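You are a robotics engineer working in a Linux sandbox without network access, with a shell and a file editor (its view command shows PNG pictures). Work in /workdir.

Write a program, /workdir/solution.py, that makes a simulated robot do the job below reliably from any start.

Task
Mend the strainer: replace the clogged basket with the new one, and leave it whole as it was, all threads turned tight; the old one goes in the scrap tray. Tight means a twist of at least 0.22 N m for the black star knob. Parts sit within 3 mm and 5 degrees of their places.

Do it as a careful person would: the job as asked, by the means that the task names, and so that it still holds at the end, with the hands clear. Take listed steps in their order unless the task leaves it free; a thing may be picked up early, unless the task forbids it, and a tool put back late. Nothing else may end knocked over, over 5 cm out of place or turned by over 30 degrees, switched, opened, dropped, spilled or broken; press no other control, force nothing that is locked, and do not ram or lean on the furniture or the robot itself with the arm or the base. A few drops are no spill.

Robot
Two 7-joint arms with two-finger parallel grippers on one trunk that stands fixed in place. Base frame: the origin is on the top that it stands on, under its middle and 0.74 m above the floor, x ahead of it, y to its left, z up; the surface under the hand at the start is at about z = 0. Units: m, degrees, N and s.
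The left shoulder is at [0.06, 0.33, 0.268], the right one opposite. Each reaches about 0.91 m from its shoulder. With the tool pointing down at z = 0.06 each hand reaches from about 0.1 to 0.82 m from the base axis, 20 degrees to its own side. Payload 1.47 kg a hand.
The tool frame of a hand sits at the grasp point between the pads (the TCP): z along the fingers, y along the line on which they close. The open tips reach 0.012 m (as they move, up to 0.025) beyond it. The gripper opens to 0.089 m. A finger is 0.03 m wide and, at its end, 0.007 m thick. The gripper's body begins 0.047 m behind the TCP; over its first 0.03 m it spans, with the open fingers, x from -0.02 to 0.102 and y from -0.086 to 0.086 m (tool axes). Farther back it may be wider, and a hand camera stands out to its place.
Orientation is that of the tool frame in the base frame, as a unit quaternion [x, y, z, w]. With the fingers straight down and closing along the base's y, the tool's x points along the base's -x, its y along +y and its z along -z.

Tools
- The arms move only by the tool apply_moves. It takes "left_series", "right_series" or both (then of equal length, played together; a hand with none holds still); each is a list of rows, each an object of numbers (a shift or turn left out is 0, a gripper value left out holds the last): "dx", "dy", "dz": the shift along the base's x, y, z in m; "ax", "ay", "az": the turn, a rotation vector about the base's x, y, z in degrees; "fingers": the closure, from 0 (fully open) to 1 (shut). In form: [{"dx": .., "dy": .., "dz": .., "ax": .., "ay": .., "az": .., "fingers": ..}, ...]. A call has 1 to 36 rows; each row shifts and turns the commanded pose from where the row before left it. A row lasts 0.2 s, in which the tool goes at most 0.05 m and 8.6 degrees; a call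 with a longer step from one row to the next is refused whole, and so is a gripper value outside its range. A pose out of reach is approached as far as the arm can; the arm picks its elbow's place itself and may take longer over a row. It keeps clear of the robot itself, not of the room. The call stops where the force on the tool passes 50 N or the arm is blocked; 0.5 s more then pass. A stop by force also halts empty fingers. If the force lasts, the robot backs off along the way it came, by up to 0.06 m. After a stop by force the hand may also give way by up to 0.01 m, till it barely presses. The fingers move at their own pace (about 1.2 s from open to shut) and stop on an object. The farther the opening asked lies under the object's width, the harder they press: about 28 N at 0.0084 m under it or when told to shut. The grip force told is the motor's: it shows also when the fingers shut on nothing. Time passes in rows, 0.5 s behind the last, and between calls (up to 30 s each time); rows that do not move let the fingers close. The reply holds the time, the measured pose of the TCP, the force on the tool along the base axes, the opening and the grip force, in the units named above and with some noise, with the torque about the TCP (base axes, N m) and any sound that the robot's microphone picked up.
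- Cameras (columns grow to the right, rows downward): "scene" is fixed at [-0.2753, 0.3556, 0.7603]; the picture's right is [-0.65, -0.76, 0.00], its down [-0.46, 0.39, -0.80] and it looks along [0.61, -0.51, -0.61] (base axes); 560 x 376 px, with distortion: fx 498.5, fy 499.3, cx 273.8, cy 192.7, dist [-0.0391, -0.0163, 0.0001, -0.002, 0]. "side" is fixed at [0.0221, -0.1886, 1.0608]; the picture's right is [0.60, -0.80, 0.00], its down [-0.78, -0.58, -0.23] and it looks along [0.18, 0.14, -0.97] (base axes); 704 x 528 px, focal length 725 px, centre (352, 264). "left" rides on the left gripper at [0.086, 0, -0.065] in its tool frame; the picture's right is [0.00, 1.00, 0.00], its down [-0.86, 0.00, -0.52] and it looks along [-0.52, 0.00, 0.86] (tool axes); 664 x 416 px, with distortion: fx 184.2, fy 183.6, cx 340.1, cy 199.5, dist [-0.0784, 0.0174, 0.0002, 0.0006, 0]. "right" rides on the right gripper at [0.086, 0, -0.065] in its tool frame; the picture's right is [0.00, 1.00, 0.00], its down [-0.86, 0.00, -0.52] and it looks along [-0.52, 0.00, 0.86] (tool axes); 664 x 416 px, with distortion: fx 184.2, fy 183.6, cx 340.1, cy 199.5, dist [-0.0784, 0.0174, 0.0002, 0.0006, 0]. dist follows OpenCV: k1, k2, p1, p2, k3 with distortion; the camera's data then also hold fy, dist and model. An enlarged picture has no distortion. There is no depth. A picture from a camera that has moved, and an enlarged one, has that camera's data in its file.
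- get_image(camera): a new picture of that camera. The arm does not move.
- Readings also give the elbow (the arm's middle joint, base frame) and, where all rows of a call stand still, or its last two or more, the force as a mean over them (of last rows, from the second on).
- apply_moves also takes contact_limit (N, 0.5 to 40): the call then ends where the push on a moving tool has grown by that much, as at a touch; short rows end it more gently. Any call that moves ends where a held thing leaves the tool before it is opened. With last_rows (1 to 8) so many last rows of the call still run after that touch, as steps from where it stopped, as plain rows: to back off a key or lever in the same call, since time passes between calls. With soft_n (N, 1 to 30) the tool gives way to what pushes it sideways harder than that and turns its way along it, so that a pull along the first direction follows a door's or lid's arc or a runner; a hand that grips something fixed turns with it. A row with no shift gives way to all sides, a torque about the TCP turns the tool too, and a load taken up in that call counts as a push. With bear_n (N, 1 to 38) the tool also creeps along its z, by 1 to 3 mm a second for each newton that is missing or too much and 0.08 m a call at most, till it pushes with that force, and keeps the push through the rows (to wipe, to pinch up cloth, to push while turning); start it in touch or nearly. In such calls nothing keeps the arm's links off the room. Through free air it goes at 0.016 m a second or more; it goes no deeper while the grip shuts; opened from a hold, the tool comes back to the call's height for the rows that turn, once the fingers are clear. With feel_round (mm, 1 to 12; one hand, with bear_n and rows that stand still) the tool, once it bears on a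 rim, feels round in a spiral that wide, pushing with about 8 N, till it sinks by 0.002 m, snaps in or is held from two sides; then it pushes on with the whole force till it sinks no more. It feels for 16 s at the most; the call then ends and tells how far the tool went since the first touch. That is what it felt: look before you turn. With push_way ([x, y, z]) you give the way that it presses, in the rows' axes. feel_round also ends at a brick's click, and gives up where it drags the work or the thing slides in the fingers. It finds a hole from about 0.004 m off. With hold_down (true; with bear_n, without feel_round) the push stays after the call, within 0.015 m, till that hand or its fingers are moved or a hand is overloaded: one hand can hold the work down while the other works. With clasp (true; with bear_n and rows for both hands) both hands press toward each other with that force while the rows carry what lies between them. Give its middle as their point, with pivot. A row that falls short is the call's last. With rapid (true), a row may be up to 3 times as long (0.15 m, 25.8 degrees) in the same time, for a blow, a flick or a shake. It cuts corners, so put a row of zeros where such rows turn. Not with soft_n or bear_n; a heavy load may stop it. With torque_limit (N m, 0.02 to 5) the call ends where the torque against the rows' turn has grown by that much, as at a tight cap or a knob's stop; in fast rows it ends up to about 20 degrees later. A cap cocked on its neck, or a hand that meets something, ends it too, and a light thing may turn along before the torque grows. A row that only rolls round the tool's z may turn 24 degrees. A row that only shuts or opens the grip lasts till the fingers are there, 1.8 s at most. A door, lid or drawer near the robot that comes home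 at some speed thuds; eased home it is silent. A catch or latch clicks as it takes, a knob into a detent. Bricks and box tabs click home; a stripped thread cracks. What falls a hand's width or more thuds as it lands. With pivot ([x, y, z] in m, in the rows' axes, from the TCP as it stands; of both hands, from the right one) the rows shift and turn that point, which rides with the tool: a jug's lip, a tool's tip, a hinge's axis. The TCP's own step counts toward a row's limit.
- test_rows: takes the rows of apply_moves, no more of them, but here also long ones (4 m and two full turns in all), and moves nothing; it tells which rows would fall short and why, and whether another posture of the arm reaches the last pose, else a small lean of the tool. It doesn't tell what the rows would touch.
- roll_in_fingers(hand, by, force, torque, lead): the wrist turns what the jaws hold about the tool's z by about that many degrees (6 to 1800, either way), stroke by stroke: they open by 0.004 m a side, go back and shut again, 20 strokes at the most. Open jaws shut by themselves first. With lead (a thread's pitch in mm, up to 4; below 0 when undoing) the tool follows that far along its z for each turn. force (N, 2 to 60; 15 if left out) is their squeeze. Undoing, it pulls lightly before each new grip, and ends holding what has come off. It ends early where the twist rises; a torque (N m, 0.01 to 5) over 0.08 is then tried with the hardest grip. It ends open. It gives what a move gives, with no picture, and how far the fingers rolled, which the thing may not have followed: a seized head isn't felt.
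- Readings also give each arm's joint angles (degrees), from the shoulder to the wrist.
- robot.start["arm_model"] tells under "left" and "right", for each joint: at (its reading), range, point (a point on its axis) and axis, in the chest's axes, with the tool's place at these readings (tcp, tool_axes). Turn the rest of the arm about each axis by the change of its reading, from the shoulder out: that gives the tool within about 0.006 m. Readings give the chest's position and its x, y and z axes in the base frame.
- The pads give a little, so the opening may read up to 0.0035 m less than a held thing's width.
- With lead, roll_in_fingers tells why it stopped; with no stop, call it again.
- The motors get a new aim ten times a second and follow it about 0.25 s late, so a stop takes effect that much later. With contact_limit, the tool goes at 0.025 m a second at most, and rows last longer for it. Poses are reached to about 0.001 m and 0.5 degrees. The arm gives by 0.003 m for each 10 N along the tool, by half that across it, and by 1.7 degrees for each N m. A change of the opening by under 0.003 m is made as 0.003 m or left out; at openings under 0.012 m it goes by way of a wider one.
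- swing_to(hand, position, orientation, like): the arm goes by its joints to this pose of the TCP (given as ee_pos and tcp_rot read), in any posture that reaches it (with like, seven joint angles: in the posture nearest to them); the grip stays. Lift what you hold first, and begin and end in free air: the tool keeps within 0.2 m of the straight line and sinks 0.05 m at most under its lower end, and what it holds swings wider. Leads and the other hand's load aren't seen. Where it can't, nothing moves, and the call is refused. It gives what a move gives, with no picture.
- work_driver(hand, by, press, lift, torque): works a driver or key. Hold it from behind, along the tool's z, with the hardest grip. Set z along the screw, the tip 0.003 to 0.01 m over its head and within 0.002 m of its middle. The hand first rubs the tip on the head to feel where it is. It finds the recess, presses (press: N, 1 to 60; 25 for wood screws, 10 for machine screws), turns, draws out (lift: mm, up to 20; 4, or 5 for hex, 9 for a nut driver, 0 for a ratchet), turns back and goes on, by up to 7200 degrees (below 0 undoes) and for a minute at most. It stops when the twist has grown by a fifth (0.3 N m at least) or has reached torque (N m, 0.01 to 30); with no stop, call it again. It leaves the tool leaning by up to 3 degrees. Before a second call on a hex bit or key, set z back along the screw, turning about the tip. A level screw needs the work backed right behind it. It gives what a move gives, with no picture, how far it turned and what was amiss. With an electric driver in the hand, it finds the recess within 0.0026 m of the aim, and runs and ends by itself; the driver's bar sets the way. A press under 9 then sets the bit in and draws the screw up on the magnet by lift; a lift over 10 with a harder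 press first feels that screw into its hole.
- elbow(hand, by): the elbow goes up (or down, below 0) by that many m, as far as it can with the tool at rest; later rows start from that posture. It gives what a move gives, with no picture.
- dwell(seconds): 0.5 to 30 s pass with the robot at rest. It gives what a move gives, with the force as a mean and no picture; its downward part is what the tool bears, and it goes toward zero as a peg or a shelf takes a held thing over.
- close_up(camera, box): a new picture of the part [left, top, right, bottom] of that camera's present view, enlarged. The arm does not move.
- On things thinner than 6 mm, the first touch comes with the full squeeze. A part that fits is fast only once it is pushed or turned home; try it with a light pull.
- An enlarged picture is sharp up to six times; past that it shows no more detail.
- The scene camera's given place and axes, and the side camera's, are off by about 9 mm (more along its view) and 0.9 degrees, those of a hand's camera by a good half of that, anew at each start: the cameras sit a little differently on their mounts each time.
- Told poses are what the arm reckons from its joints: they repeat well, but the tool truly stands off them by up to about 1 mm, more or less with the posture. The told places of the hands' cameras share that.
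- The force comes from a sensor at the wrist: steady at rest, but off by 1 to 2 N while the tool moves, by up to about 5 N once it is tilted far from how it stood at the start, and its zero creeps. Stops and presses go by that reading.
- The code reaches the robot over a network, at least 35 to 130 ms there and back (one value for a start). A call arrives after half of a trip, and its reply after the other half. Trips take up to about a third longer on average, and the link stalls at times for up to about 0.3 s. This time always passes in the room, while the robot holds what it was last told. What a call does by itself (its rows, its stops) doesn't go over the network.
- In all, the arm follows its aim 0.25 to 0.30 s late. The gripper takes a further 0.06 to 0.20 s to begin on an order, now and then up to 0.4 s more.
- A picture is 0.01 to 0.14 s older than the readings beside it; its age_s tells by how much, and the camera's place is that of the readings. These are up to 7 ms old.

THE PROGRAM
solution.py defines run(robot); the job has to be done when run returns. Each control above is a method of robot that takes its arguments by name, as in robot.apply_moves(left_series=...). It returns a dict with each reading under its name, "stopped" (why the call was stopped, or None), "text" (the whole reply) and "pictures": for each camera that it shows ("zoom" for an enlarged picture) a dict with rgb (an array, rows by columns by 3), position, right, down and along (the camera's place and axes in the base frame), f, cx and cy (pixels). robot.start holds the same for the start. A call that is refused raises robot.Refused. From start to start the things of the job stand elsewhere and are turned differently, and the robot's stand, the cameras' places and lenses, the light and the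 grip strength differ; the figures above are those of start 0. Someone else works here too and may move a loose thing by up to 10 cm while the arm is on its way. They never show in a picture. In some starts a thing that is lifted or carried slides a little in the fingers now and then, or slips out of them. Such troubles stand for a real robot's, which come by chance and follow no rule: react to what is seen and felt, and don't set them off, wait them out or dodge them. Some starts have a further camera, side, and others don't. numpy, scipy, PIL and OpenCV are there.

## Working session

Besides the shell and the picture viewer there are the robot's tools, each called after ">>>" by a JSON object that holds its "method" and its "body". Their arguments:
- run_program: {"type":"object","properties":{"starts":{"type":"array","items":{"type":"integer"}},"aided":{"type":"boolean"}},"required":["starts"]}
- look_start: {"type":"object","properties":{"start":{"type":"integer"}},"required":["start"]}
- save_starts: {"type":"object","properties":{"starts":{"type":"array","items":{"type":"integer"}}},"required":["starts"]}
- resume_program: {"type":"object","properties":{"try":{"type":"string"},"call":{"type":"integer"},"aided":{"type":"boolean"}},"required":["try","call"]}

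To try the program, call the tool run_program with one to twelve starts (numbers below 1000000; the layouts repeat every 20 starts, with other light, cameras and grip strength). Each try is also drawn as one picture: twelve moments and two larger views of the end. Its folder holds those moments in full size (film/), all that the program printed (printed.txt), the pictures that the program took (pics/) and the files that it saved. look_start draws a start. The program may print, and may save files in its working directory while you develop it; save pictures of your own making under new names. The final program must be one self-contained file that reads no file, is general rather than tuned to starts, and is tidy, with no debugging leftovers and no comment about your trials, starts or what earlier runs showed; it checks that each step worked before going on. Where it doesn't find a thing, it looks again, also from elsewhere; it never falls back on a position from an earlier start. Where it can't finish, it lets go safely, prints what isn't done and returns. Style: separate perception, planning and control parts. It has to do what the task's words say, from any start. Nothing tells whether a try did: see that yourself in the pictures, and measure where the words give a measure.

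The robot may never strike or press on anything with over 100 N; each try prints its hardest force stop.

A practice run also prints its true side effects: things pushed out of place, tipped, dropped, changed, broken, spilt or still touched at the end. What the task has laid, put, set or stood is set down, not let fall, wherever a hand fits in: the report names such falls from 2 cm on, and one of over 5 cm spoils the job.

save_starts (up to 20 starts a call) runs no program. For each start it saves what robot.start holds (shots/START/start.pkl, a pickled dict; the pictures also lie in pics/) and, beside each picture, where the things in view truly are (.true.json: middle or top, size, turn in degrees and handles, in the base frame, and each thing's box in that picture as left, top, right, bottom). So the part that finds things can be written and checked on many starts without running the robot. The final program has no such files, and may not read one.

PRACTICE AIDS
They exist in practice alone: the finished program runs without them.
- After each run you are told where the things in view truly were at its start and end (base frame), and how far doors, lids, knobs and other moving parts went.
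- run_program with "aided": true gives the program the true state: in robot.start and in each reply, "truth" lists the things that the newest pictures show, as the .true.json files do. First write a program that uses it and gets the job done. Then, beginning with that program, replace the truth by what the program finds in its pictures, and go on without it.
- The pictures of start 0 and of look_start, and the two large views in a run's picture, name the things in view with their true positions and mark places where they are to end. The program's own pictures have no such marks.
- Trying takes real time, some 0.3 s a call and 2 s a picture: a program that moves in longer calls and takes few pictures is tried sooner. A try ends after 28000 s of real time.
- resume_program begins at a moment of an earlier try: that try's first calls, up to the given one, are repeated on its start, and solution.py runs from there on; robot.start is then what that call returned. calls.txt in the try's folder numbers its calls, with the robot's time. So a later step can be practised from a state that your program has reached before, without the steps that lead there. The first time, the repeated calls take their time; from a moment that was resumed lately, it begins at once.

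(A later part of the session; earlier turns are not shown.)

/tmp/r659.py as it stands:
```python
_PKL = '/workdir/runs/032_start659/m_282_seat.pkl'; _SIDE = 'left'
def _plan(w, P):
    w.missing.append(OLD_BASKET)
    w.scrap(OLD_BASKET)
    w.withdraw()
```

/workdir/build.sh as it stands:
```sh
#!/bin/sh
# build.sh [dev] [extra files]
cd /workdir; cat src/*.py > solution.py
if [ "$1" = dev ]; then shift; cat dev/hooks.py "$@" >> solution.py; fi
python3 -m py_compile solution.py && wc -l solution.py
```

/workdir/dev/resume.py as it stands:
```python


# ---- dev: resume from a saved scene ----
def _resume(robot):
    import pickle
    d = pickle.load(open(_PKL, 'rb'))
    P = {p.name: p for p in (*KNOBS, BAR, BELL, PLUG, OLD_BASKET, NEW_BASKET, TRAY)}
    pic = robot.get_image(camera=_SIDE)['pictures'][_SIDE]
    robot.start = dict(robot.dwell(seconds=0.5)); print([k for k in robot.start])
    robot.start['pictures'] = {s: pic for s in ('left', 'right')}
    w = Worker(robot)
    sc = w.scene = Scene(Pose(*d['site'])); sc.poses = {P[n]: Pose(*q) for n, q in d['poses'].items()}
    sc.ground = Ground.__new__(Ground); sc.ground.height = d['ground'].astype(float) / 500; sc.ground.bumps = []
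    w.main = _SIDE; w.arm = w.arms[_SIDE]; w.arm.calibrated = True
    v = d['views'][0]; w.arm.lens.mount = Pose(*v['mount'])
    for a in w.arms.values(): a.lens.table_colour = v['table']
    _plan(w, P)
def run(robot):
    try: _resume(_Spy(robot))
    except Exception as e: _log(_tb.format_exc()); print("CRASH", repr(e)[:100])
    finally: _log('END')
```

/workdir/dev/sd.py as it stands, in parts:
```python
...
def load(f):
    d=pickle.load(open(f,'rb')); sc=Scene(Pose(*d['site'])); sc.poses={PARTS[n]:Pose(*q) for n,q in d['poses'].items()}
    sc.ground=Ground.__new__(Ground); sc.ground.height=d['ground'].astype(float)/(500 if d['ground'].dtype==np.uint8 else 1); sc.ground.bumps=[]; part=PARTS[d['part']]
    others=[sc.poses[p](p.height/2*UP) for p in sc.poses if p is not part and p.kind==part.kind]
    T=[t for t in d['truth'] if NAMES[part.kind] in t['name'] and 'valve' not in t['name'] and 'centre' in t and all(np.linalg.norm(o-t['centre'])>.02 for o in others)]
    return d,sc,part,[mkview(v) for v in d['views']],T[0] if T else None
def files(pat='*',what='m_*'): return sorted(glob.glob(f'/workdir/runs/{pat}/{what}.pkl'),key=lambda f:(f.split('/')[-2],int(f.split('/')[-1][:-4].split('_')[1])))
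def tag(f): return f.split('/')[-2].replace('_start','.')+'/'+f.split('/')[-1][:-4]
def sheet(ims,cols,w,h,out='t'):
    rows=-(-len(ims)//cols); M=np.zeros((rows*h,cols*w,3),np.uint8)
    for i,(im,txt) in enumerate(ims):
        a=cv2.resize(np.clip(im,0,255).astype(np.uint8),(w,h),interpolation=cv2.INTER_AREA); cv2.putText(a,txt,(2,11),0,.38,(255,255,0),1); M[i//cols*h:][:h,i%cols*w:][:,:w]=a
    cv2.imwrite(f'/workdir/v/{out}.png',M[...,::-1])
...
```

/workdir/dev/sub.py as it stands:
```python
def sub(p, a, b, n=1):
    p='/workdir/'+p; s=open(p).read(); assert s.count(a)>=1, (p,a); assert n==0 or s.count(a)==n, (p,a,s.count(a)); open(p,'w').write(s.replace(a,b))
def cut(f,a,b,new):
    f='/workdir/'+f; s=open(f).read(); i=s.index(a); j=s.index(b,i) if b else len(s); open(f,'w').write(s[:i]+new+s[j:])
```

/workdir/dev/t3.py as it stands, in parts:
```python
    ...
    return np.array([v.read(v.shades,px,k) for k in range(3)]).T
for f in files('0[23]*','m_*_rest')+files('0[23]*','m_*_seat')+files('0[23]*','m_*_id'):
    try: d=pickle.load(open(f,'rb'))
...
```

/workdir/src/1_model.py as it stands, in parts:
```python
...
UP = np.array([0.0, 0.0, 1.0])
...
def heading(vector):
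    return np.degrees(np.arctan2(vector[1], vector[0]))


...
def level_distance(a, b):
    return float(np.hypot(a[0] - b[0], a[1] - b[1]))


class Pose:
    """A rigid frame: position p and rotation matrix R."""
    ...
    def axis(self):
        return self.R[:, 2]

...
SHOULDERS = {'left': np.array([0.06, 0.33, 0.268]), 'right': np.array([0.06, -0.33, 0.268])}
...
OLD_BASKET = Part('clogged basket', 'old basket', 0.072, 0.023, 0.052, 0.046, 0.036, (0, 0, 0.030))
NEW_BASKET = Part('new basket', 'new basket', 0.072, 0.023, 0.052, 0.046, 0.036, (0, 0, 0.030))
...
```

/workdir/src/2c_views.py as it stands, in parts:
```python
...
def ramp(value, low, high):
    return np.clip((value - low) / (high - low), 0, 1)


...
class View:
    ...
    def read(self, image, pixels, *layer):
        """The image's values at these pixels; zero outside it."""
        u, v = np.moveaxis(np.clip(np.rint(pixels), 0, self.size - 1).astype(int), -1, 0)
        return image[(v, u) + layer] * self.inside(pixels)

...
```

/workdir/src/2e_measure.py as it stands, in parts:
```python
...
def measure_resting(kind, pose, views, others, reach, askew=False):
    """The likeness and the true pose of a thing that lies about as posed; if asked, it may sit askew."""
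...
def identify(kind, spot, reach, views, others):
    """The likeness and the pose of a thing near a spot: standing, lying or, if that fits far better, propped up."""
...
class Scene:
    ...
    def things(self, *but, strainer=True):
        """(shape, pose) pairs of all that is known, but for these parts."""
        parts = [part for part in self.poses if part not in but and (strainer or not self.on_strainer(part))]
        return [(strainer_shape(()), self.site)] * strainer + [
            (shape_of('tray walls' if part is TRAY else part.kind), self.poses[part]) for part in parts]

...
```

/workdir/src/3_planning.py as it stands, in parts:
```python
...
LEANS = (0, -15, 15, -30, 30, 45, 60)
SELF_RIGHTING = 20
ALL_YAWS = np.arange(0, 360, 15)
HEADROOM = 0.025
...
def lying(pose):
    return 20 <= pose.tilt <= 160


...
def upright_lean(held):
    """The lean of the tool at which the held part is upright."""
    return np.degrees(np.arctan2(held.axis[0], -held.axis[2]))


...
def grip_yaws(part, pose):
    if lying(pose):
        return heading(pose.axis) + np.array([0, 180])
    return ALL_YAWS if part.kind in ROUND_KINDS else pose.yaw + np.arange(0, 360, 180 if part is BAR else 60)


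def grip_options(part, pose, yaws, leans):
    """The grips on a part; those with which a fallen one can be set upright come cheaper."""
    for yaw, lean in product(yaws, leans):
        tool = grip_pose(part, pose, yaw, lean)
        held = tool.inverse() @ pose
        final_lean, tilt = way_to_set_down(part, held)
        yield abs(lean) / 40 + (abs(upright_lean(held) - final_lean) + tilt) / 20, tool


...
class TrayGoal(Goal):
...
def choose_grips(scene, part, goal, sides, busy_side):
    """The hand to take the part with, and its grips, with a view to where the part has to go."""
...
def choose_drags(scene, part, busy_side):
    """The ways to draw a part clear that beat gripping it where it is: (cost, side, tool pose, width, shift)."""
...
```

```bash
cd /workdir && python3 - <<'E'
exec(open('/workdir/dev/sub.py').read())
sub('dev/resume.py','''    pic = robot.get_image(camera=_SIDE)['pictures'][_SIDE]
    robot.start = dict(robot.dwell(seconds=0.5)); print([k for k in robot.start])
    robot.start['pictures'] = {s: pic for s in ('left', 'right')}
''','''    pics = {s: robot.get_image(camera=s)['pictures'][s] for s in ('left', 'right')}
    robot.start = dict(robot.dwell(seconds=0.5))
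    robot.start['pictures'] = pics
''')
sub('src/3_planning.py','''    if lying(pose):
        return heading(pose.axis) + np.array([0, 180])
''','''    if lying(pose):
        skews = (0, -SKEW, SKEW) if part in (OLD_BASKET, NEW_BASKET) else (0,)
        return heading(pose.axis) + np.add.outer(skews, [0, 180]).ravel()
''')
sub('src/3_planning.py','''        yield abs(lean) / 40 + (abs(upright_lean(held) - final_lean) + tilt) / 20, tool
''','''        yield abs(lean) / 40 + (abs(upright_lean(held) - final_lean) + tilt) / 20 + 4 * abs(held.axis[1]), tool
''')
sub('src/3_planning.py','SELF_RIGHTING = 20\n','SELF_RIGHTING, SKEW = 20, 22\n')
E
cat > /tmp/g.py <<'E'
exec(open('/workdir/dev/sd.py').read())
d,sc,part,V,T=load('/workdir/runs/037_start659/m_23_rest.pkl')
goal=TrayGoal(sc,part)
for side in SHOULDERS:
    s,ch=choose_grips(sc,part,goal,[side],'left')
    print(s,[(round(c,1),round(t.yaw),round(t.lean)) for c,t in ch[:8]])
print(choose_drags(sc,part,'left')[:2])
E
OMP_NUM_THREADS=1 python3 /tmp/g.py
```

```text
left [(np.float64(4.5), -13, -15), (np.float64(4.9), 9, 0), (np.float64(4.9), -13, -30), (np.float64(6.8), 9, 15), (np.float64(8.8), 9, -15), (np.float64(8.9), -13, 0), (np.float64(9.0), 9, -30), (np.float64(9.5), -171, 45)]
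right [(np.float64(5.6), -13, -15), (np.float64(6.0), 9, 0), (np.float64(6.1), -13, -30), (np.float64(6.3), 167, 30), (np.float64(6.7), 9, 15), (np.float64(8.0), 167, 15), (np.float64(9.6), -13, 15), (np.float64(9.9), 9, -15)]
[]
```

```bash
cd /workdir && ./build.sh dev dev/resume.py /tmp/r659.py
```

```text
2339 solution.py
```

>>> {"method": "resume_program", "body": {"try": "032_start659", "call": 272, "aided": true}}

```text
start 659: the program ran to its end; ended at 869 s after 407 calls; force stops 0; side effects: none; picture: runs/038_start659/film.png
truly, at the start (base frame, m): new basket middle [0.301, -0.028, 0.036], turned -168.0 degrees; bell cover middle [0.361, 0.205, 0.098], turned -135.0 degrees; yellow clamp bar middle [0.361, 0.205, 0.158], turned -135.0 degrees; black star knob middle [0.406, 0.25, 0.175], turned -135.0 degrees; black star knob middle [0.315, 0.16, 0.175], turned -135.0 degrees; scrap tray top [0.134, -0.05, 0.004], turned -135.0 degrees; red-plugged valve body middle [0.399, 0.506, 0.027], turned -122.0 degrees; leaflet middle [0.669, 0.021, 0.133], turned -121.0 degrees
truly, at the end (base frame, m): new basket middle [0.301, -0.028, 0.036], turned -168.0 degrees; magnet plug middle [0.389, 0.374, 0.018], turned -75.0 degrees; bell cover middle [0.4, 0.04, 0.054], turned -168.0 degrees; yellow clamp bar middle [0.544, 0.446, 0.006], turned -150.0 degrees; black star knob middle [0.501, 0.318, 0.011], turned 69.0 degrees; black star knob middle [0.247, 0.064, 0.011], turned -110.0 degrees; clogged basket middle [0.144, -0.058, 0.04], turned 149.0 degrees; scrap tray top [0.134, -0.05, 0.004], turned -135.0 degrees
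```

```bash
cd /workdir && cut -c1-200 runs/038_start659/log.txt | head -90
```

```text
   3  434.7  scrap clogged basket
   3  434.7   search clogged basket
   7  440.0      at left [0.3622 0.2046 0.3004] yaw -92 lean -0 cost 0.1 j -1 -0 77 e -0
  12  446.4      at left [0.3616 0.2045 0.3001] yaw 48 lean -0 cost 0.1 j 22 12 79 e -1
  13  446.4      seated old basket 0.43 [0.3455 0.2057 0.0583] yaw -14 tilt 62 err [ 0.8 -0.8  2.4] ttilt 52
  13  446.4   fetch clogged basket TrayGoal
  13  446.4      grips left 0.4s [(4.7, -8, -30), (4.9, 14, 0), (6.5, 14, 15)]
  17  459.6      at left [0.3792 0.2003 0.2246] yaw -8 lean -30 cost 4.7 j 17 5 93 e 0
  18  459.6      rest old basket 0.40 [0.3464 0.2103 0.0563] yaw -19 tilt 58 err [0.2 1.6 2.4] ttilt 52
  18  459.6    !! Lost the clogged basket was not where it should be
  22  463.8   search clogged basket
  26  469.0      at left [0.3618 0.2045 0.3005] yaw -93 lean 0 cost 0.1 j 5 3 77 e -0
  29  473.9      at left [0.3614 0.2047 0.3   ] yaw 48 lean -0 cost 0.1 j 28 16 80 e -1
  30  473.9      seated old basket 0.48 [0.3554 0.2041 0.044 ] yaw -9 tilt 41 err [ 2.7 -0.8 -1.7] ttilt 52
  30  473.9   fetch clogged basket TrayGoal
  30  473.9      grips left 0.4s [(4.6, 15, 0), (4.8, -7, -30), (6.1, -29, 0)]
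  34  486.2      at left [0.379  0.2015 0.2208] yaw 15 lean -0 cost 4.6 j 26 14 64 e -1
  35  486.2      rest old basket 0.53 [0.3585 0.2075 0.0438] yaw -15 tilt 40 err [ 5.1  0.6 -1.5] ttilt 52
  35  486.2      grips left 0.4s [(5.8, 10, 15), (7.7, -12, -15), (7.7, 10, 0)]
  39  490.3      at left [0.3793 0.202  0.2171] yaw 10 lean 15 cost 5.8 j 29 12 49 e -2
  40  497.9       felt False dz -0.5 [0.2 0.  0.5]
  41  497.9       rest old basket 0.40 [0.3565 0.2032 0.0448] yaw -9 tilt 42 err [ 4.5 -1.1 -1.4] ttilt 52
  42  500.3      gap 0.0443
  42  500.3   set_down TrayGoal
  42  500.3      at left [0.3787 0.2062 0.0782] yaw 10 lean 14 NONE j 42 8 17 e -1
  42  500.3   set_down TableGoal
  46  509.6      at left [ 0.3873 -0.1116  0.0651] yaw 60 lean 52 cost 2.6 j 34 -60 106 e -2
  47  509.6      held old basket 0.14 moved [-6.4  0.1 11.4] lean 43.0 err [10.  15.6 12.4] ttilt 0
  50  512.2      at left [ 0.3875 -0.1112  0.0651] yaw 60 lean 52 cost 2.6 j 34 -60 106 e -2
  51  513.2        . apply_moves stopped in row 2 (left hand): the force on the tool changed by as much as was asked; the commanded pose now li | 
  51  513.2      felt True dz 28.8 [-0.4  0.4 -0.3]
  52  513.2      held old basket 0.15 moved [-6.8  0.2 11.8] lean 43.1 err [10.2 15.8 11.8] ttilt 1
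  52  513.2    !! Setback the clogged basket would not go down into its place
  55  516.4   set_down TrayGoal
  55  516.4      at left [ 0.3872 -0.1112  0.1155] yaw 60 lean 52 NONE j 34 -58 109 e -1
  55  516.4   set_down TableGoal
  57  524.7        . apply_moves stopped in row 36 (left hand): the arm was blocked (forearm on something outside); the commanded pose is now t | 
  57  524.7      !! Halted stopped in row 36 (left hand): the arm was blocked (forearm on something outside); the commanded pose is now the measured one
  58  526.0    !! Lost the clogged basket was not where it should be
  59  527.4    !! Lost the clogged basket was not where it should be
  59  527.4   set_down TrayGoal
  59  527.4      at left [ 0.3071 -0.1054  0.1749] yaw -172 lean 37 NONE j 94 -40 89 e -18
  59  527.4   set_down TableGoal
  59  527.4    go_home
  61  531.7       !! Lost the clogged basket was not where it should be
  64  535.2   search clogged basket
  64  535.2    go_home
  66  536.6       at left [ 0.3104 -0.0558  0.4198] yaw -173 lean 37 cost 0.0 j 107 -24 115 e -10
  71  545.5      at left [ 0.3073 -0.1052  0.3002] yaw -61 lean -0 cost 0.0 j 34 -3 76 e -0
  72  545.5      new [[0.355, -0.126], [0.167, -0.103]] truth [([0.36, -0.13, 0.036], 0)]
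  72  545.5      cand old basket 0.2s [(0.43, [0.36, -0.132], 0), (0.29, [0.352, -0.15], 0), (0.09, [0.412, -0.15], 0)]
  76  550.6      at left [ 0.3557 -0.126   0.3002] yaw -127 lean -0 cost 0.1 j 38 -10 79 e -0
  81  557.0      at left [ 0.3552 -0.1267  0.3009] yaw 13 lean -0 cost 0.1 j 23 -5 78 e -0
  82  557.0      identify old basket 2s 0.81 [ 0.3612 -0.13    0.072 ] yaw 178 tilt 180 err [ 1.2 -0.   0. ] ttilt 0
  82  557.0   fetch clogged basket TrayGoal
  82  557.0      grips left 0.5s [(9.8, -90, -30), (9.8, -105, -30), (9.9, -75, -30)]
  86  566.0      at left [ 0.3607 -0.1331  0.1241] yaw -90 lean -30 cost 9.8 j 26 -29 98 e -1
  87  566.0      rest old basket 0.84 [ 0.3614 -0.1299  0.072 ] yaw 178 tilt 180 err [1.4 0.1 0. ] ttilt 0
  87  566.0      grips left 0.5s [(9.8, -90, -30), (9.8, -105, -30), (9.9, -75, -30)]
  91  569.6      at left [ 0.3611 -0.1333  0.1185] yaw -90 lean -30 cost 9.8 j 26 -29 97 e -1
  92  574.2       felt False dz -0.3 [ 0.6 -0.3 -0.4]
  93  574.2       rest old basket 0.65 [ 0.3616 -0.1297  0.072 ] yaw 178 tilt 180 err [1.6 0.3 0. ] ttilt 0
  94  576.2      gap 0.0457
  94  576.2   set_down TrayGoal
  94  576.2      at left [ 0.3613 -0.1334  0.0411] yaw -90 lean -30 NONE j 24 -30 89 e -1
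  94  576.2   set_down TableGoal
  98  582.4      at left [ 0.3791 -0.1445  0.1778] yaw -120 lean 60 cost 6.7 j 80 -6 33 e -13
  99  582.4      held old basket 0.61 moved [-1.1 -0.5 -1.2] lean 150.2 err [ 1.8  0.2 -1.3] ttilt 90
 103  586.0      at left [ 0.3773 -0.1459  0.2052] yaw -120 lean 60 cost 6.6 j 83 -5 34 e -13
 105  596.5        . apply_moves stopped in row 10 (left hand): the arm was blocked (forearm on something outside); the commanded pose is now t | 
 105  596.5      felt True dz 15.8 [ 0.6 -1.6  1.6]
 105  596.5   let_go clogged basket
 110  602.0      at left [ 0.3826 -0.1498  0.2293] yaw -123 lean 60 cost 0.0 j 85 -6 36 e -13
 110  602.0    !! Lost the clogged basket was not where it should be
 112  604.3   search clogged basket
 112  604.3    go_home
 116  608.1       at left [ 0.3828 -0.1497  0.4205] yaw -123 lean 60 cost 0.0 j 98 0 58 e -9
 121  617.3      at left [ 0.3935 -0.1185  0.2999] yaw -53 lean -0 cost 0.0 j 30 -9 80 e -0
 122  617.3      new [[0.38, -0.146], [0.17, -0.107]] truth [([0.382, -0.149, 0.023], 90)]
 122  617.3      cand old basket 0.2s [(0.17, [0.386, -0.166], 0), (0.16, [0.514, -0.102], 0), (0.15, [0.409, -0.148], 0)]
 126  622.3      at left [ 0.3802 -0.1464  0.2997] yaw -126 lean 0 cost 0.1 j 40 -15 82 e -1
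 131  628.8      at left [ 0.3803 -0.1467  0.2997] yaw 13 lean -0 cost 0.1 j 20 -7 81 e -0
 132  628.8      identify old basket 2s 0.63 [ 0.4024 -0.1186  0.0225] yaw 135 tilt 90 err [ 0.9  0.1 -0.6] ttilt 90
 132  628.8   fetch clogged basket TrayGoal
 132  628.8      grips left 0.3s [(0.9, -123, -30), (1.3, -123, -15), (4.4, -145, -30)]
 136  638.3      at left [ 0.3817 -0.151   0.0927] yaw -123 lean -30 cost 0.9 j 26 -42 84 e -1
 137  638.3      rest old basket 0.66 [ 0.403  -0.1187  0.0231] yaw 143 tilt 90 err [1.5 0.1 0. ] ttilt 90
 137  638.3      grips left 0.4s [(0.9, -123, -30), (1.3, -123, -15), (4.4, -145, -30)]
 141  641.8      at left [ 0.3815 -0.1511  0.0932] yaw -123 lean -30 cost 0.9 j 26 -42 84 e -1
 142  645.8       felt False dz 0.4 [ 0.5 -0.1 -0.8]
```

```bash
cd /workdir && sed -n '91,400p' runs/038_start659/log.txt | cut -c1-190 | grep -v "cand \|grips " | head -90; grep -c "blocked" runs/02[2-9]*/log.txt runs/03*/log.txt | grep -v ":0"
```

```text
 143  645.8       rest old basket 0.44 [ 0.4036 -0.1189  0.0221] yaw -147 tilt 89 err [ 1.8  0.  -0.4] ttilt 90
 144  648.0      gap 0.0446
 144  648.0   set_down TrayGoal
 144  648.0      at left [ 0.3814 -0.1513  0.0287] yaw -123 lean -30 NONE j 24 -44 77 e -1
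 144  648.0   set_down TableGoal
 146  654.2        . apply_moves stopped in row 25 (left hand): the held thing left the tool; the commanded pose is now the measured one | heard: thud, thud
 146  654.2      !! Lost the clogged basket was not where it should be
 150  658.5   search clogged basket
 150  658.5    go_home
 152  660.5       at left [ 0.4292 -0.0035  0.4198] yaw -126 lean 59 cost 0.0 j 93 19 79 e -5
 157  669.6      at left [ 0.4041 -0.0494  0.2998] yaw -45 lean 0 cost 1.0 j 28 -3 76 e -0
 158  669.6      new [[0.559, 0.129], [0.164, -0.109]] truth [([0.557, 0.109, 0.023], 90)]
 162  674.5      at left [0.4793 0.1682 0.3001] yaw -92 lean 0 cost 2.4 j 14 2 74 e -0
 167  680.9      at left [0.52   0.2084 0.3007] yaw 48 lean -0 cost 2.4 j 14 0 75 e -0
 168  680.9      identify old basket 2s 0.66 [0.5791 0.1386 0.0224] yaw -30 tilt 90 err [ 2.  -0.3 -0.7] ttilt 90
 168  680.9   fetch clogged basket TrayGoal
 168  680.9      drags 0.2s [(9.3, 'right', 146, -30, 0.072, [-0.05, 0.09]), (9.9, 'right', 146, -15, 0.072, [-0.05, 0.09])]
 168  680.9    go_home
 172  686.8       at left [0.5198 0.2087 0.419 ] yaw 48 lean -0 cost 0.0 j 14 -0 95 e -0
 175  694.9    calibrate
 178  700.7       at right [0.3617 0.2046 0.3001] yaw -50 lean -0 cost 0.4 j 35 -18 87 e -1
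 183  705.7       at right [0.3618 0.2047 0.3001] yaw 61 lean 0 cost 0.2 j 54 -31 90 e -2
 189  711.4       at right [0.3616 0.2037 0.3001] yaw 170 lean 0 cost 0.4 j 69 -42 96 e -4
 191  711.4       calib 0.50 [0.3595 0.2054 0.    ] yaw 45 tilt 0 [ 6.1 -5.9 10.4] err [-184.5 -240.6  152. ] ttilt 0
 195  718.9      at right [0.5562 0.1108 0.3096] yaw 146 lean -30 cost 0.0 j 50 -63 98 e -2
 197  734.2       felt False dz -2.2 [ 0.3 -0.3 -0.1]
 198  734.2       rest old basket 0.68 [0.578  0.1382 0.0219] yaw -30 tilt 90 err [ 1.6 -1.2 -1.1] ttilt 90
 199  736.2      gap 0.0716
 203  743.4        . apply_moves stopped in row 21 (right hand): the force on the tool changed by as much as was asked; the commanded pose now  | 
 203  743.4      felt True dz -0.3 [ 1.5 -0.1 -2.1]
 204  744.4      felt False dz 1.0 [ 2.6 -2.3 -0.1]
 205  745.5    go_home
 206  745.5        . test_rows  | right hand would fall short: row 11, 12, 13, 14 (row 11: the arm is stretched; short by 0.019 m and 0.0 degrees; no clear posture reaches the last pose from
 207  745.5        . test_rows  | right hand would fall short: row 11, 12, 13, 14 (row 11: the arm is stretched; short by 0.019 m and 0.0 degrees; no clear posture reaches the last pose from
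 208  745.5        . test_rows  | right hand would fall short: row 11, 12, 13, 14 (row 11: the arm is stretched; short by 0.019 m and 0.0 degrees; no clear posture reaches the last pose from
 209  745.5        . test_rows  | right hand would fall short: row 10, 11, 12, 13, 14 (row 10: the arm is stretched; short by 0.007 m and 0.0 degrees; no clear posture reaches the last pose 
 210  745.5        . test_rows  | right hand would fall short: row 10, 11, 12, 13, 14 (row 10: the arm is stretched; short by 0.004 m and 0.0 degrees; no clear posture reaches the last pose 
 211  745.5        . test_rows  | right hand would fall short: row 11, 12, 13, 14, 15 (row 11: the arm is stretched; short by 0.029 m and 1.0 degrees; no clear posture reaches the last pose 
 215  752.5       at right [ 0.4278 -0.0647  0.4202] yaw 146 lean -30 cost 0.0 j 56 -14 80 e -1
 222  768.1      at left [0.5241 0.1616 0.0962] yaw 57 lean 45 cost 3.8 j 39 -67 71 e -1
 223  768.1      rest old basket 0.76 [0.5472 0.198  0.022 ] yaw -7 tilt 91 err [ 2.1  0.1 -1.7] ttilt 90
 227  771.7      at left [0.5249 0.1643 0.0914] yaw 56 lean 45 cost 2.8 j 38 -69 69 e -1
 228  775.7       felt False dz -0.0 [ 0.   0.8 -1. ]
 229  775.7       rest old basket 0.80 [0.5468 0.1975 0.0221] yaw -39 tilt 90 err [ 1.7 -0.4 -0.8] ttilt 90
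 230  777.6      gap 0.0446
 230  777.6   set_down TrayGoal
 235  789.5      at left [ 0.1309 -0.0451  0.1004] yaw -45 lean -30 cost 0.1 j 51 -2 71 e -1
 236  789.5      rest tray 0.71 [ 0.1343 -0.0482 -0.0005] yaw 45 tilt 0 err [ 0.3  1.8 -0.5] ttilt 0
 237  789.5      held old basket 0.49 moved [ 0.6 -0.1 -1.2] lean -44.8 err [ 0.6 -0.6 -0.2] ttilt 164
 240  792.5      at left [ 0.1366 -0.0505  0.0998] yaw -45 lean -30 cost 0.1 j 50 -3 72 e -1
 241  796.0        . apply_moves stopped in row 14 (left hand): the force on the tool changed by as much as was asked; the commanded pose now l | 
 241  796.0      felt True dz 4.9 [ 0.4  0.2 -2.5]
 241  796.0   let_go clogged basket
 245  800.0      at left [ 0.1371 -0.0501  0.1288] yaw -45 lean -30 cost 0.0 j 51 -0 76 e -1
 246  800.0      rest old basket 0.08 [ 0.1467 -0.0593  0.0092] yaw -45 tilt 0 err [ 2.7 -1.3  5.2] ttilt 180
 246  800.0    !! Lost the clogged basket was not where it should be
 250  804.0   search clogged basket
 252  806.5      at left [ 0.1405 -0.0546  0.3001] yaw -78 lean -0 cost 0.0 j 44 17 77 e -1
 253  806.5      new [[-0.187, 0.017], [-0.365, 0.037]] truth [([0.144, -0.058, 0.04], 180)]
 254  806.5       . test_rows  | left hand would fall short: row 7, 8, 9, 10, 11, 12, 13, 14, 15, 16, 17, 18 (row 7: the arm would meet the robot's body; short by 0.023 m and 3.0 degrees; an
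 255  806.5       . test_rows  | left hand would fall short: row 6, 7, 8, 9, 10, 11, 12, 13 (row 6: the arm would meet the robot's body; short by 0.031 m and 11.0 degrees; another posture of
 256  806.5       . test_rows  | left hand would fall short: row 12, 13, 14, 15, 16, 17, 18 (row 12: the arm would meet the robot's body; short by 0.02 m and 3.0 degrees; another posture of 
 257  806.5       . test_rows  | left hand would fall short: row 7, 8, 9, 10, 11, 12, 13, 14, 15, 16 (row 7: the arm would meet the robot's body; short by 0.017 m and 2.0 degrees; another po
 258  806.5       . test_rows  | left hand would fall short: row 6, 7, 8, 9, 10, 11, 12, 13 (row 6: the arm would meet the robot's body; short by 0.021 m and 5.0 degrees; another posture of 
 259  806.5       . test_rows  | left hand would fall short: row 9, 10, 11, 12, 13, 14, 15, 16 (row 9: the arm would meet the robot's body; short by 0.019 m and 3.0 degrees; another posture 
 260  806.5       . test_rows  | left hand would fall short: row 7, 8, 9, 10, 11, 12, 13, 14, 15, 16, 17, 18, 19, 20, 21 (row 7: the arm would meet the robot's body; short by 0.019 m and 3.0
 261  806.5       . test_rows  | left hand would fall short: row 6, 7, 8, 9, 10, 11, 12, 13, 14 (row 6: the arm would meet the robot's body; short by 0.015 m and 7.0 degrees; another posture
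 262  806.5       . test_rows  | left hand would fall short: row 14, 15, 16, 17, 18, 19, 20, 21 (row 14: the arm would meet the robot's body; short by 0.017 m and 2.0 degrees; another postur
 263  806.5       . test_rows  | left hand would fall short: row 6, 7, 8, 9 (row 6: the arm would meet the robot's body; short by 0.025 m and 9.0 degrees; no clear posture reaches the last p
 264  806.5       . test_rows  | left hand would fall short: row 8, 9, 10, 11, 12, 13, 14 (row 8: the arm would meet the robot's body; short by 0.019 m and 3.0 degrees; no clear posture reac
 265  806.5       . test_rows  | left hand would fall short: row 11, 12, 13, 14 (row 11: the arm would meet the robot's body; short by 0.016 m and 2.0 degrees; no clear posture reaches the l
 269  813.5      at left [ 0.0926 -0.1022  0.2999] yaw 162 lean -0 cost 8.6 j 36 7 74 e -0
 271  813.5       . test_rows  | left hand would fall short: row 5, 6, 7, 8, 9, 10, 11, 12, 13 (row 5: the arm would meet the robot's body; short by 0.02 m and 9.0 degrees; another posture o
 272  813.5       . test_rows  | left hand would fall short: row 6, 7, 8, 9, 10, 11, 12, 13, 14, 15, 16, 17, 18, 19, 20, 21, 22, 23, 24, 25, 26 (row 6: the arm would meet the robot's body; s
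 273  813.5       . test_rows  | left hand would fall short: row 8, 9, 10, 11, 12, 13, 14, 15, 16, 17, 18, 19, 20, 21, 22, 23, 24, 25, 26 (row 8: the arm would meet the other arm; short by 0
 274  813.5       . test_rows  | left hand would fall short: row 8, 9, 10, 11, 12, 13, 14, 15, 16, 17, 18, 19, 20, 21, 22, 23, 24 (row 8: the arm would meet the other arm; short by 0.0 m and
 275  813.5       . test_rows  | left hand would fall short: row 5, 6, 7, 8, 9, 10, 11, 12 (row 5: the arm would meet the robot's body; short by 0.015 m and 5.0 degrees; another posture of t
 276  813.5       . test_rows  | left hand would fall short: row 6, 7, 8, 9, 10, 11, 12, 13, 14, 15, 16, 17, 18, 19, 20, 21, 22, 23, 24 (row 6: the arm would meet the robot's body; short by 
 277  813.5       . test_rows  | left hand would fall short: row 6, 7, 8, 9, 10, 11, 12, 13, 14, 15, 16 (row 6: the arm would meet the robot's body; short by 0.017 m and 9.0 degrees; another
 278  813.5       . test_rows  | left hand would fall short: row 6, 7, 8, 9, 10, 11, 12, 13, 14, 15, 16, 17, 18, 19, 20, 21, 22, 23, 24, 25, 26, 27, 28, 29 (row 6: the arm would meet the rob
 279  813.5       . test_rows  | left hand would fall short: row 8, 9, 10, 11, 12, 13, 14, 15, 16, 17, 18, 19, 20, 21, 22, 23, 24, 25, 26, 27, 28, 29 (row 8: the arm would meet the other arm
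 280  813.5       . test_rows  | left hand would fall short: row 8, 9, 10, 11, 12 (row 8: the arm would meet the other arm; short by 0.0 m and 13.0 degrees; another posture of the arm reache
 284  820.6      at left [ 0.0924 -0.0632  0.2998] yaw -58 lean -0 cost 7.9 j 51 22 79 e -2
 285  820.6      identify old basket 1s 0.05 [-0.2283  0.0685  0.0226] yaw -19 tilt 89 err [-337.8  116.3  -17. ] ttilt 180
 286  820.6       . test_rows  | left hand would fall short: row 5, 6, 7, 8, 9, 10, 11, 12, 13, 14 (row 5: the arm would meet the robot's body; short by 0.011 m and 6.0 degrees; another post
 287  820.6       . test_rows  | left hand would fall short: row 5, 6, 7, 8, 9, 10, 11, 12, 13, 14, 15, 16, 17, 18, 19, 20 (row 5: the arm would meet the robot's body; short by 0.013 m and 2
 288  820.6       . test_rows  | left hand would fall short: row 15, 16, 17, 18, 19, 20 (row 15: the arm would meet the robot's body; short by 0.023 m and 3.0 degrees; another posture of the
 289  820.6       . test_rows  | left hand would fall short: row 5, 6, 7, 8, 9, 10, 11, 12 (row 5: the arm would meet the robot's body; short by 0.014 m and 6.0 degrees; another posture of t
 290  820.6       . test_rows  | left hand would fall short: row 5, 6, 7, 8, 9, 10, 11, 12, 13, 14, 15, 16, 17 (row 5: the arm would meet the robot's body; short by 0.016 m and 2.0 degrees; 
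 291  820.6       . test_rows  | left hand would fall short: row 11, 12, 13, 14, 15, 16, 17 (row 11: the arm would meet the robot's body; short by 0.017 m and 3.0 degrees; another posture of
runs/023_start504/log.txt:8
runs/023_start510/log.txt:32
runs/023_start511/log.txt:2
runs/023_start518/log.txt:1
runs/024_start525/log.txt:1
runs/038_start659/log.txt:3
```

```bash
cd /workdir && ls runs/038_start659/; cat > /tmp/v1.py <<'E'
exec(open('/workdir/dev/sd.py').read())
ims=[]
for f in ['m_246_rest','m_82_id','m_132_id','m_168_id','m_47_held','m_52_held']+[x.split('/')[-1][:-4] for x in files('038*','m_*_id')[-2:]]:
    d,sc,part,V,T=load(f'/workdir/runs/038_start659/{f}.pkl')
    ims.append((d['views'][0]['pic']['rgb'],f))
sheet(ims,4,400,250)
E
OMP_NUM_THREADS=1 python3 /tmp/v1.py;  sed -n '200,500p' runs/038_start659/log.txt | cut -c1-190 | grep -v "cand \|grips \|test_rows" | tail -30
```

```text
calls.txt
film
film.png
log.txt
m_122_new.pkl
m_132_id.pkl
m_13_seat.pkl
m_143_rest.pkl
m_158_new.pkl
m_168_id.pkl
m_18_rest.pkl
m_246_rest.pkl
m_253_new.pkl
m_285_id.pkl
m_30_seat.pkl
m_379_new.pkl
m_389_id.pkl
m_398_id.pkl
m_41_rest.pkl
m_47_held.pkl
m_52_held.pkl
m_72_new.pkl
m_82_id.pkl
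pics
printed.txt
solution.py
 330  820.6      at left [ 0.0924 -0.0632  0.2998] yaw -58 lean -0 NONE j 51 22 79 e -2
 375  820.6      at left [ 0.0924 -0.0632  0.2998] yaw -58 lean -0 NONE j 51 22 79 e -2
 378  831.2      at left [ 0.141  -0.0549  0.2999] yaw 22 lean 0 cost 0.7 j 57 32 84 e -5
 379  831.2      new [[0.203, -0.55]] truth [([0.144, -0.058, 0.04], 180)]
 383  838.0      at left [ 0.2833 -0.2296  0.2996] yaw -121 lean -0 cost 8.9 j 129 27 88 e -2
 388  843.7      at left [ 0.2833 -0.2299  0.3   ] yaw -11 lean -0 cost 8.4 j 112 39 93 e -4
 389  843.7      identify old basket 1s 0.00 [ 0.2034 -0.5496  0.    ] yaw 0 tilt 0 err [  59.4 -491.6   -4. ] ttilt 180
 393  851.1      at left [ 0.1449 -0.059   0.3002] yaw -147 lean 0 cost 0.1 j 125 -26 81 e -3
 397  856.8      at left [ 0.1448 -0.0586  0.3   ] yaw -8 lean -0 cost 0.1 j 144 -12 76 e -1
 398  856.8      identify old basket 2s 0.53 [ 0.1451 -0.0575  0.0003] yaw 1 tilt 0 err [ 1.1  0.5 -3.7] ttilt 180
 398  856.8  withdraw
 402  862.0   go_home
 406  865.7      at left [ 0.1662 -0.0158  0.4196] yaw -8 lean -0 cost 0.0 j 148 -13 96 e -1
 407  869.3  END
```

View /workdir/v/t.png

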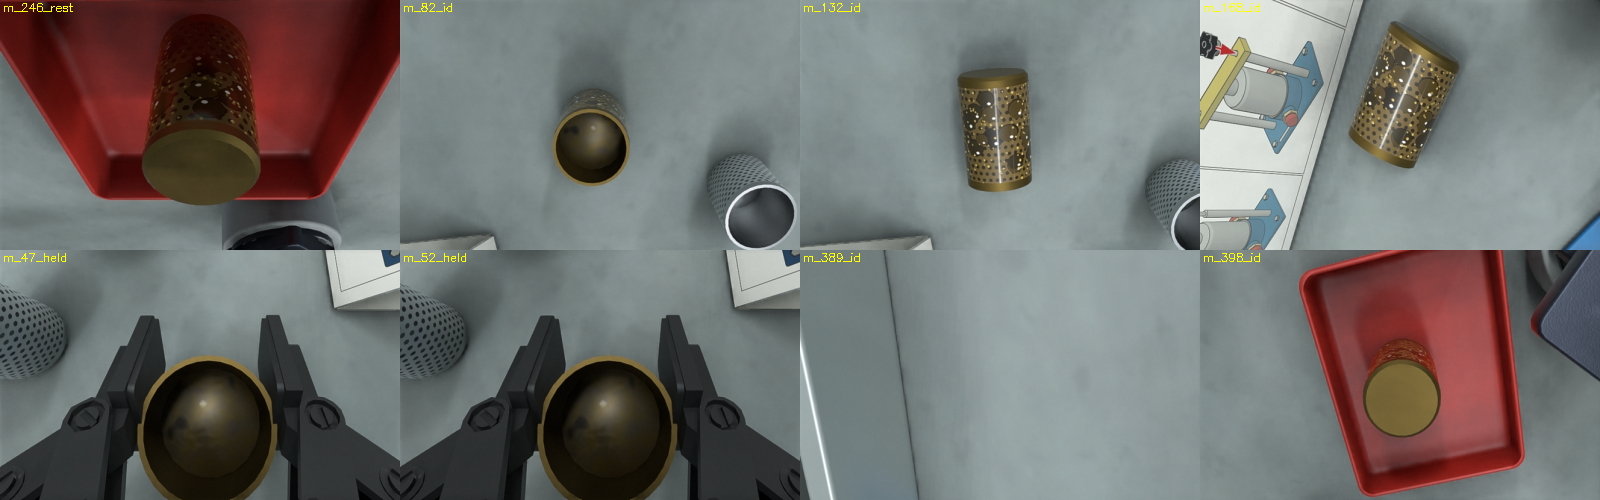

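```bash
cd /workdir && cat src/2c_views.py | sed -n 1,218p; diff keep/src_030/2a_shapes.py src/2a_shapes.py;  diff keep/src_030/2c_views.py src/2c_views.py
```

```text
# ----------------------------------------------------------------------------------------------
# Perception: pictures, and matching shapes to them
# ----------------------------------------------------------------------------------------------

EDGE_NOISE = 0.0015
UNSEEN_COLOUR = 0.6
NO_SHIFT = np.zeros((1, 3))


def ramp(value, low, high):
    return np.clip((value - low) / (high - low), 0, 1)


class Lens:
    """What is known of a hand camera: the error of its mount, and the table's colour in it."""

    def __init__(self):
        self.mount = Pose()
        self.table_colour = None


class View:
    """A picture from a hand camera, with the hand as it stood in it."""

    def __init__(self, picture, lens, tool, gap, shrink=1.0):
        self.source = (picture, lens, tool, gap)
        self.lens, self.tool = lens, tool
        self.hand = hand_shape(round(gap, 3))
        axes = np.column_stack([picture['right'], picture['down'], picture['along']])
        self.told = Pose(picture['position'], Rotation.from_matrix(axes).as_matrix())
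        full = np.asarray(picture['rgb'], np.float32)
        self.size = np.round(np.array(full.shape[1::-1]) / shrink).astype(int)
        self.rgb = cv2.resize(full, self.size, interpolation=cv2.INTER_AREA)
        scale = self.size / np.array(full.shape[1::-1])
        self.focal = np.array([picture['f'], picture.get('fy', picture['f'])]) * scale
        self.centre = np.array([picture['cx'], picture['cy']]) * scale - 0.5
        self.distortion = picture.get('dist', np.zeros(5))

    @property
    def camera(self):
        return self.told @ self.lens.mount

    def coarse(self, point, resolution):
        """The same view with pixels of at least that size (m) at the point."""
        return View(*self.source, shrink=max(1.0, resolution / self.pixel_size(point)))

    def pixel_size(self, point):
        return max(self.camera.inverse()(point)[2], 0.02) / self.focal[0]

    def project(self, points, camera=None):
        local = (camera or self.camera).inverse()(points)
        depth = np.maximum(local[..., 2], 1e-3)
        x, y = local[..., 0] / depth, local[..., 1] / depth
        k1, k2, p1, p2, k3 = self.distortion
        r2 = np.minimum(x * x + y * y, 6.0)
        gain = 1 + r2 * (k1 + r2 * (k2 + r2 * k3))
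        bent = [x * gain + 2 * p1 * x * y + p2 * (r2 + 2 * x * x),
                y * gain + p1 * (r2 + 2 * y * y) + 2 * p2 * x * y]
        return np.stack(bent, axis=-1) * self.focal + self.centre

    def inside(self, pixels):
        return np.all((pixels >= 1) & (pixels <= self.size - 2), axis=-1)

    def read(self, image, pixels, *layer):
        """The image's values at these pixels; zero outside it."""
        u, v = np.moveaxis(np.clip(np.rint(pixels), 0, self.size - 1).astype(int), -1, 0)
        return image[(v, u) + layer] * self.inside(pixels)

    def shows(self, points, others=()):
        """Whether each point is in the picture and hidden neither by the hand nor by others."""
        clear = self.inside(self.project(points))
        for shape, pose in [(self.hand, self.tool), *others]:
            into = pose.inverse()
            clear &= ~shape.hides(into(points), into(self.camera.p))
        return clear

    @cached_property
    def tones(self):
        """Logarithmic colour, in which an edge counts alike in light and in shade."""
        return np.log(cv2.GaussianBlur(self.rgb, (0, 0), 0.7) + 15)

    @cached_property
    def slopes(self):
        """The strength of the edge at each pixel, and its doubled direction scaled by that."""
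        gx, gy = (cv2.Sobel(self.tones, cv2.CV_32F, *order) / 8 for order in ((1, 0), (0, 1)))
        xx, yy, xy = (np.mean(pair, axis=2) for pair in (gx * gx, gy * gy, gx * gy))
        return np.dstack([xx + yy, xx - yy, 2 * xy])

    @cached_property
    def grain(self):
        return max(np.sqrt(np.percentile(self.slopes[..., 0], 30)), 0.002)

    @cached_property
    def edge_field(self):
        return cv2.GaussianBlur(self.slopes[..., 1:] / (self.slopes[..., :1] + (3 * self.grain) ** 2), (0, 0), 0.8)

    @cached_property
    def shades(self):
        """Colour relative to the table's."""
        table = self.lens.table_colour
        if table is None:
            table = np.median(self.rgb[:self.size[1] // 2], axis=(0, 1))
        return (cv2.GaussianBlur(self.rgb, (0, 0), 0.8) + 4) / (table + 4)

    @cached_property
    def colours(self):
        """For each colour, from 0 to 1, how well each pixel agrees with it."""
        r, g, b = np.moveaxis(self.shades, -1, 0)
        plain = ramp(self.shades.max(axis=2) / self.shades.min(axis=2), 1.55, 1.25)
        rough = np.sqrt(cv2.GaussianBlur(self.slopes[..., 0], (0, 0), 1.5)) / self.grain
        black = ramp((r + g + b) / 3, 0.8, 0.6) * ramp(np.maximum(b / r, r / g), 1.7, 1.4)
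        maps = {ANY: np.ones_like(r),
                HOLE: np.ones_like(r),
                BLACK: black,
                SHEEN: np.maximum(black, 0.75 * plain),
                GREY: plain * ramp(g, 0.3, 0.5),
                BRIGHT: plain * ramp(g, 0.5, 0.8),
                SMOOTH: ramp(rough, 8, 3),
                MESH: plain * ramp(rough, 1.5, 3.5),
                BROWN: ramp(r / b, 1.05, 1.3) * ramp(g, 0.95, 0.75) * ramp(r / g, 1.9, 1.6),
                RED: ramp(r / g, 1.25, 1.6),
                YELLOW: ramp(g / b, 1.3, 1.8) * ramp(r / g, 1.6, 1.35),
                BLUE: ramp(b / r, 1.2, 1.5)}
        return np.dstack([maps[colour] for colour in sorted(maps)])


def edge_samples(shape, pose, view, others, count):
    """The shape's edge points in sight (its own frame), and their normals in the picture."""
    points, directions = shape.visible_edges(pose.inverse()(view.camera.p), count)
    clear = view.shows(pose(points), others)
    points, directions = points[clear], directions[clear]
    along = unit(view.project(pose(points + 1e-4 * directions)) - view.project(pose(points)))
    return points, along[:, ::-1] * [1, -1]


def edge_agreement(shape, pose, view, shifts, others, count):
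    """How well the picture agrees with each edge point at each shift, and the points' doubled directions."""
    points, normals = edge_samples(shape, pose, view, others, count)
    directions = np.column_stack([normals[:, 0] ** 2 - normals[:, 1] ** 2, 2 * normals[:, 0] * normals[:, 1]])
    pixels = view.project(pose(points) + shifts[:, None])
    return sum(view.read(view.edge_field, pixels, k) * directions[:, k] for k in (0, 1)), directions


def likeness(shape, pose, view, shifts, others=(), count=80):
    """How well the picture shows the shape at each shift from the pose: about 0 to 1."""
    agreement, directions = edge_agreement(shape, pose, view, shifts, others, count)
    if len(directions) < count / 4:
        return np.zeros(len(shifts))
    edges = agreement.sum(axis=1) / max(len(directions), 0.6 * count)
    spots, colours, share = shape.visible_faces(pose.inverse()(view.camera.p), count // 3)
    clear = view.shows(pose(spots), others)
    if not clear.any():
        return edges * UNSEEN_COLOUR
    pixels = view.project(pose(spots[clear]) + shifts[:, None])
    trust = ramp(share * clear.mean(), 0, 0.1)
    return edges * (trust * view.read(view.colours, pixels, colours[clear]).mean(axis=1) + (1 - trust) * UNSEEN_COLOUR)


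def nearest_edges(view, pixels, normals, span):
    """Along each normal, the offset of the best edge within the span (pixels), and its weight."""
    steps = np.arange(-np.ceil(span) - 2, np.ceil(span) + 2.1, 0.5)
    lines = pixels[:, None] + steps[:, None] * normals[:, None]
    tones = 0
    for side in (-1.5, 0, 1.5):
        spots = (lines + side * normals[:, None, ::-1] * [1, -1]).astype(np.float32)
        tones = tones + cv2.remap(view.tones, spots, None, cv2.INTER_LINEAR, borderMode=cv2.BORDER_REPLICATE) / 3
    slope = np.sqrt(np.mean((tones[:, 2:] - tones[:, :-2]) ** 2, axis=2))
    before, here, after = slope[:, :-2], slope[:, 1:-1], slope[:, 2:]
    strength = here ** 2 / (here ** 2 + (3 * view.grain) ** 2)
    merit = (here >= before) * (here > after) * strength * here ** 0.3 * np.exp(-(steps[2:-2] / span) ** 2)
    best = (np.arange(len(pixels)), merit.argmax(axis=1))
    peak = 0.25 * (after - before)[best] / np.maximum((2 * here - before - after)[best], 1e-9)
    return steps[2:-2][best[1]] + np.clip(peak, -0.25, 0.25), strength[best] * (merit[best] > 0)


def nudged(pose, change, centre=(0, 0, 0)):
    """The pose shifted by change[:3] and turned by change[3:] about a point, all in its own frame."""
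    rotation = turn(change[3:])
    return pose @ Pose(change[:3] + centre - rotation @ centre, rotation)


def fit_edges(shape, views, posed, doubts, spans, others=(), count=240):
    """Finds the unknowns with which the shape's edges fall on those of the pictures.

    posed(unknowns, view) gives the poses of the shape and of the camera. The unknowns are
    expected to be zero within doubts. The edges are sought within the spans (m), one after another.
    """
    scaled = np.zeros(len(doubts))
    for span in spans:
        matches = []
        for view in views:
            pose, camera = posed(scaled * doubts, view)
            apparent = view.camera @ camera.inverse() @ pose
            points, normals = edge_samples(shape, apparent, view, others, count)
            if len(points):
                size = view.pixel_size(apparent(shape.middle))
                pixels = view.project(apparent(points))
                offsets, weights = nearest_edges(view, pixels, normals, max(span / size, 1.5))
                matches.append((view, points, normals, pixels + offsets[:, None] * normals, weights, size))
        if not matches:
            break

        def misses(values):
            rows = []
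            for view, points, normals, targets, _, size in matches:
                pose, camera = posed(values * doubts, view)
                rows.append(size * np.sum((view.project(pose(points), camera) - targets) * normals, axis=1))
            return np.concatenate(rows)

        for _ in range(3):
            miss = misses(scaled)
            slope = np.column_stack([misses(scaled + 1e-2 * step) - miss for step in np.eye(len(doubts))]) / 1e-2
            weights = np.concatenate([match[4] for match in matches]) / (1 + (2.5 * miss / span) ** 2) / EDGE_NOISE ** 2
            scaled -= np.linalg.solve(slope.T @ (slope * weights[:, None]) + np.eye(len(doubts)),
                                      slope.T @ (weights * miss) + scaled)
    return scaled * doubts
122c122
<                 BROWN: ramp(r / b, 1.05, 1.3) * ramp(g, 0.95, 0.75),
---
>                 BROWN: ramp(r / b, 1.05, 1.3) * ramp(g, 0.95, 0.75) * ramp(r / g, 1.9, 1.6),
```

```bash
cd /workdir && cat > /tmp/b.py <<'E'
import sys
exec(open('/workdir/dev/sd.py').read())
src=open('/workdir/src/2c_views.py').read()
line="ramp(r / g, 1.9, 1.6),"
variants={'none':'1,','red':line,'rough':'np.maximum(ramp(r / g, 1.9, 1.6), ramp(rough, 1.5, 3.5)),','rough2':'np.maximum(ramp(r / g, 1.9, 1.6), ramp(rough, 2.5, 5)),'}
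F=[]
for f in files('0[23]*','m_*_rest')+files('0[23]*','m_*_id'):
    try: d=pickle.load(open(f,'rb'))
    except Exception: continue
    if d['kind']=='old basket' and 'scrap tray' in d['poses']:
        t=Pose(*d['poses']['scrap tray'])
        if level_distance(t.p,d['pose'][0])<0.08: F.append(f)
print(len(F))
for f in F:
    out=[]
    for name,v in variants.items():
        exec(src.replace(line,v),globals())
        d,sc,part,V,T=load(f)
        if f.endswith('rest.pkl'): s,p=measure_resting('old basket',Pose(*d['pose']),V,sc.things(part),0.006)
        else: s,p=identify('old basket',d['pose'][0],d['reach'],V,sc.things(part))
        e=np.linalg.norm(p(.036*UP)-T['centre'])*1000 if T else -1
        out.append(f'{name} {s:.2f} e{e:.0f} t{p.tilt:.0f}')
    print(tag(f),T and T['tilt'],out,flush=True)
E
OMP_NUM_THREADS=1 timeout 550 python3 /tmp/b.py; grep -A12 "let_go clogged" runs/032*/log.txt | grep "rest old" | cut -c1-120
```

```text
7
021.313/m_310_rest 0 ['none 0.52 e2 t0', 'red 0.52 e2 t0', 'rough 0.52 e2 t0', 'rough2 0.52 e2 t0']
021.317/m_336_rest 0 ['none 0.52 e1 t0', 'red 0.52 e1 t0', 'rough 0.52 e1 t0', 'rough2 0.52 e1 t0']
025.533/m_307_rest 0 ['none 0.54 e1 t0', 'red 0.54 e1 t0', 'rough 0.54 e1 t0', 'rough2 0.54 e1 t0']
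038.659/m_246_rest 180 ['none 0.36 e11 t0', 'red 0.08 e6 t0', 'rough 0.35 e11 t0', 'rough2 0.34 e10 t0']
032.659/m_297_id 52 ['none 0.34 e398 t89', 'red 0.00 e390 t88', 'rough 0.00 e382 t0', 'rough2 0.00 e382 t0']
032.659/m_354_id 52 ['none 0.43 e400 t90', 'red 0.09 e337 t0', 'rough 0.17 e296 t88', 'rough2 0.18 e406 t90']
038.659/m_398_id 180 ['none 0.53 e4 t0', 'red 0.53 e4 t0', 'rough 0.53 e4 t0', 'rough2 0.53 e4 t0']
runs/032_start640/log.txt- 299  509.0      rest old basket 0.86 [ 0.4039 -0.2193  0.004 ] yaw 1 tilt 0 err [-0.1 -0.3 -0
runs/032_start641/log.txt- 324  505.3      rest old basket 0.77 [ 0.2577  0.1102 -0.0001] yaw -45 tilt 0 err [-0.3  0.2 
runs/032_start641/log.txt- 379  581.5      rest old basket 0.88 [ 0.3014 -0.5051  0.0039] yaw -45 tilt 0 err [ 1.4 -0.1 
runs/032_start642/log.txt- 278  442.5      rest old basket 0.87 [ 0.3313 -0.4404  0.004 ] yaw 44 tilt 0 err [ 0.3 -0.4  
runs/032_start643/log.txt- 310  482.6      rest old basket 0.68 [0.3819 0.2504 0.    ] yaw 134 tilt 0 err [ 0.9 -0.6  0.
runs/032_start643/log.txt- 315  486.5      rest old basket 0.86 [ 0.3819  0.2504 -0.0002] yaw 135 tilt 0 err [ 0.9 -0.6 
runs/032_start643/log.txt- 321  493.9       rest old basket 0.85 [ 0.3818  0.2504 -0.0004] yaw 135 tilt 0 err [ 0.8 -0.6
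runs/032_start643/log.txt- 384  530.4      rest old basket 0.90 [ 0.2819 -0.3923  0.0038] yaw 15 tilt 0 err [-0.1 -0.3 -
runs/032_start645/log.txt- 285  468.1      rest old basket 0.87 [ 0.1306 -0.0511  0.0042] yaw 1 tilt 0 err [-1.4 -1.1  0
runs/032_start646/log.txt- 322  512.8      rest old basket 0.88 [ 0.3651 -0.1376  0.0039] yaw -0 tilt 0 err [ 0.1  0.4 -
runs/032_start648/log.txt- 281  468.7      rest old basket 0.90 [ 0.3318 -0.4404  0.004 ] yaw 46 tilt 0 err [ 0.8 -0.4  
runs/032_start649/log.txt- 331  537.6      rest old basket 0.86 [ 0.2964 -0.3324  0.004 ] yaw -89 tilt 0 err [ 0.4 -0.4 
runs/032_start650/log.txt- 282  442.4      rest old basket 0.82 [0.6927 0.0772 0.0039] yaw -45 tilt 0 err [-1.3 -1.8 -0.
runs/032_start651/log.txt- 281  438.1      rest old basket 0.82 [ 0.1584 -0.0303  0.0039] yaw 30 tilt 0 err [-0.6 -1.3 -
runs/032_start656/log.txt- 285  480.8      rest old basket 0.90 [ 0.3317 -0.4385  0.0041] yaw 45 tilt 0 err [-0.3  0.5  
```

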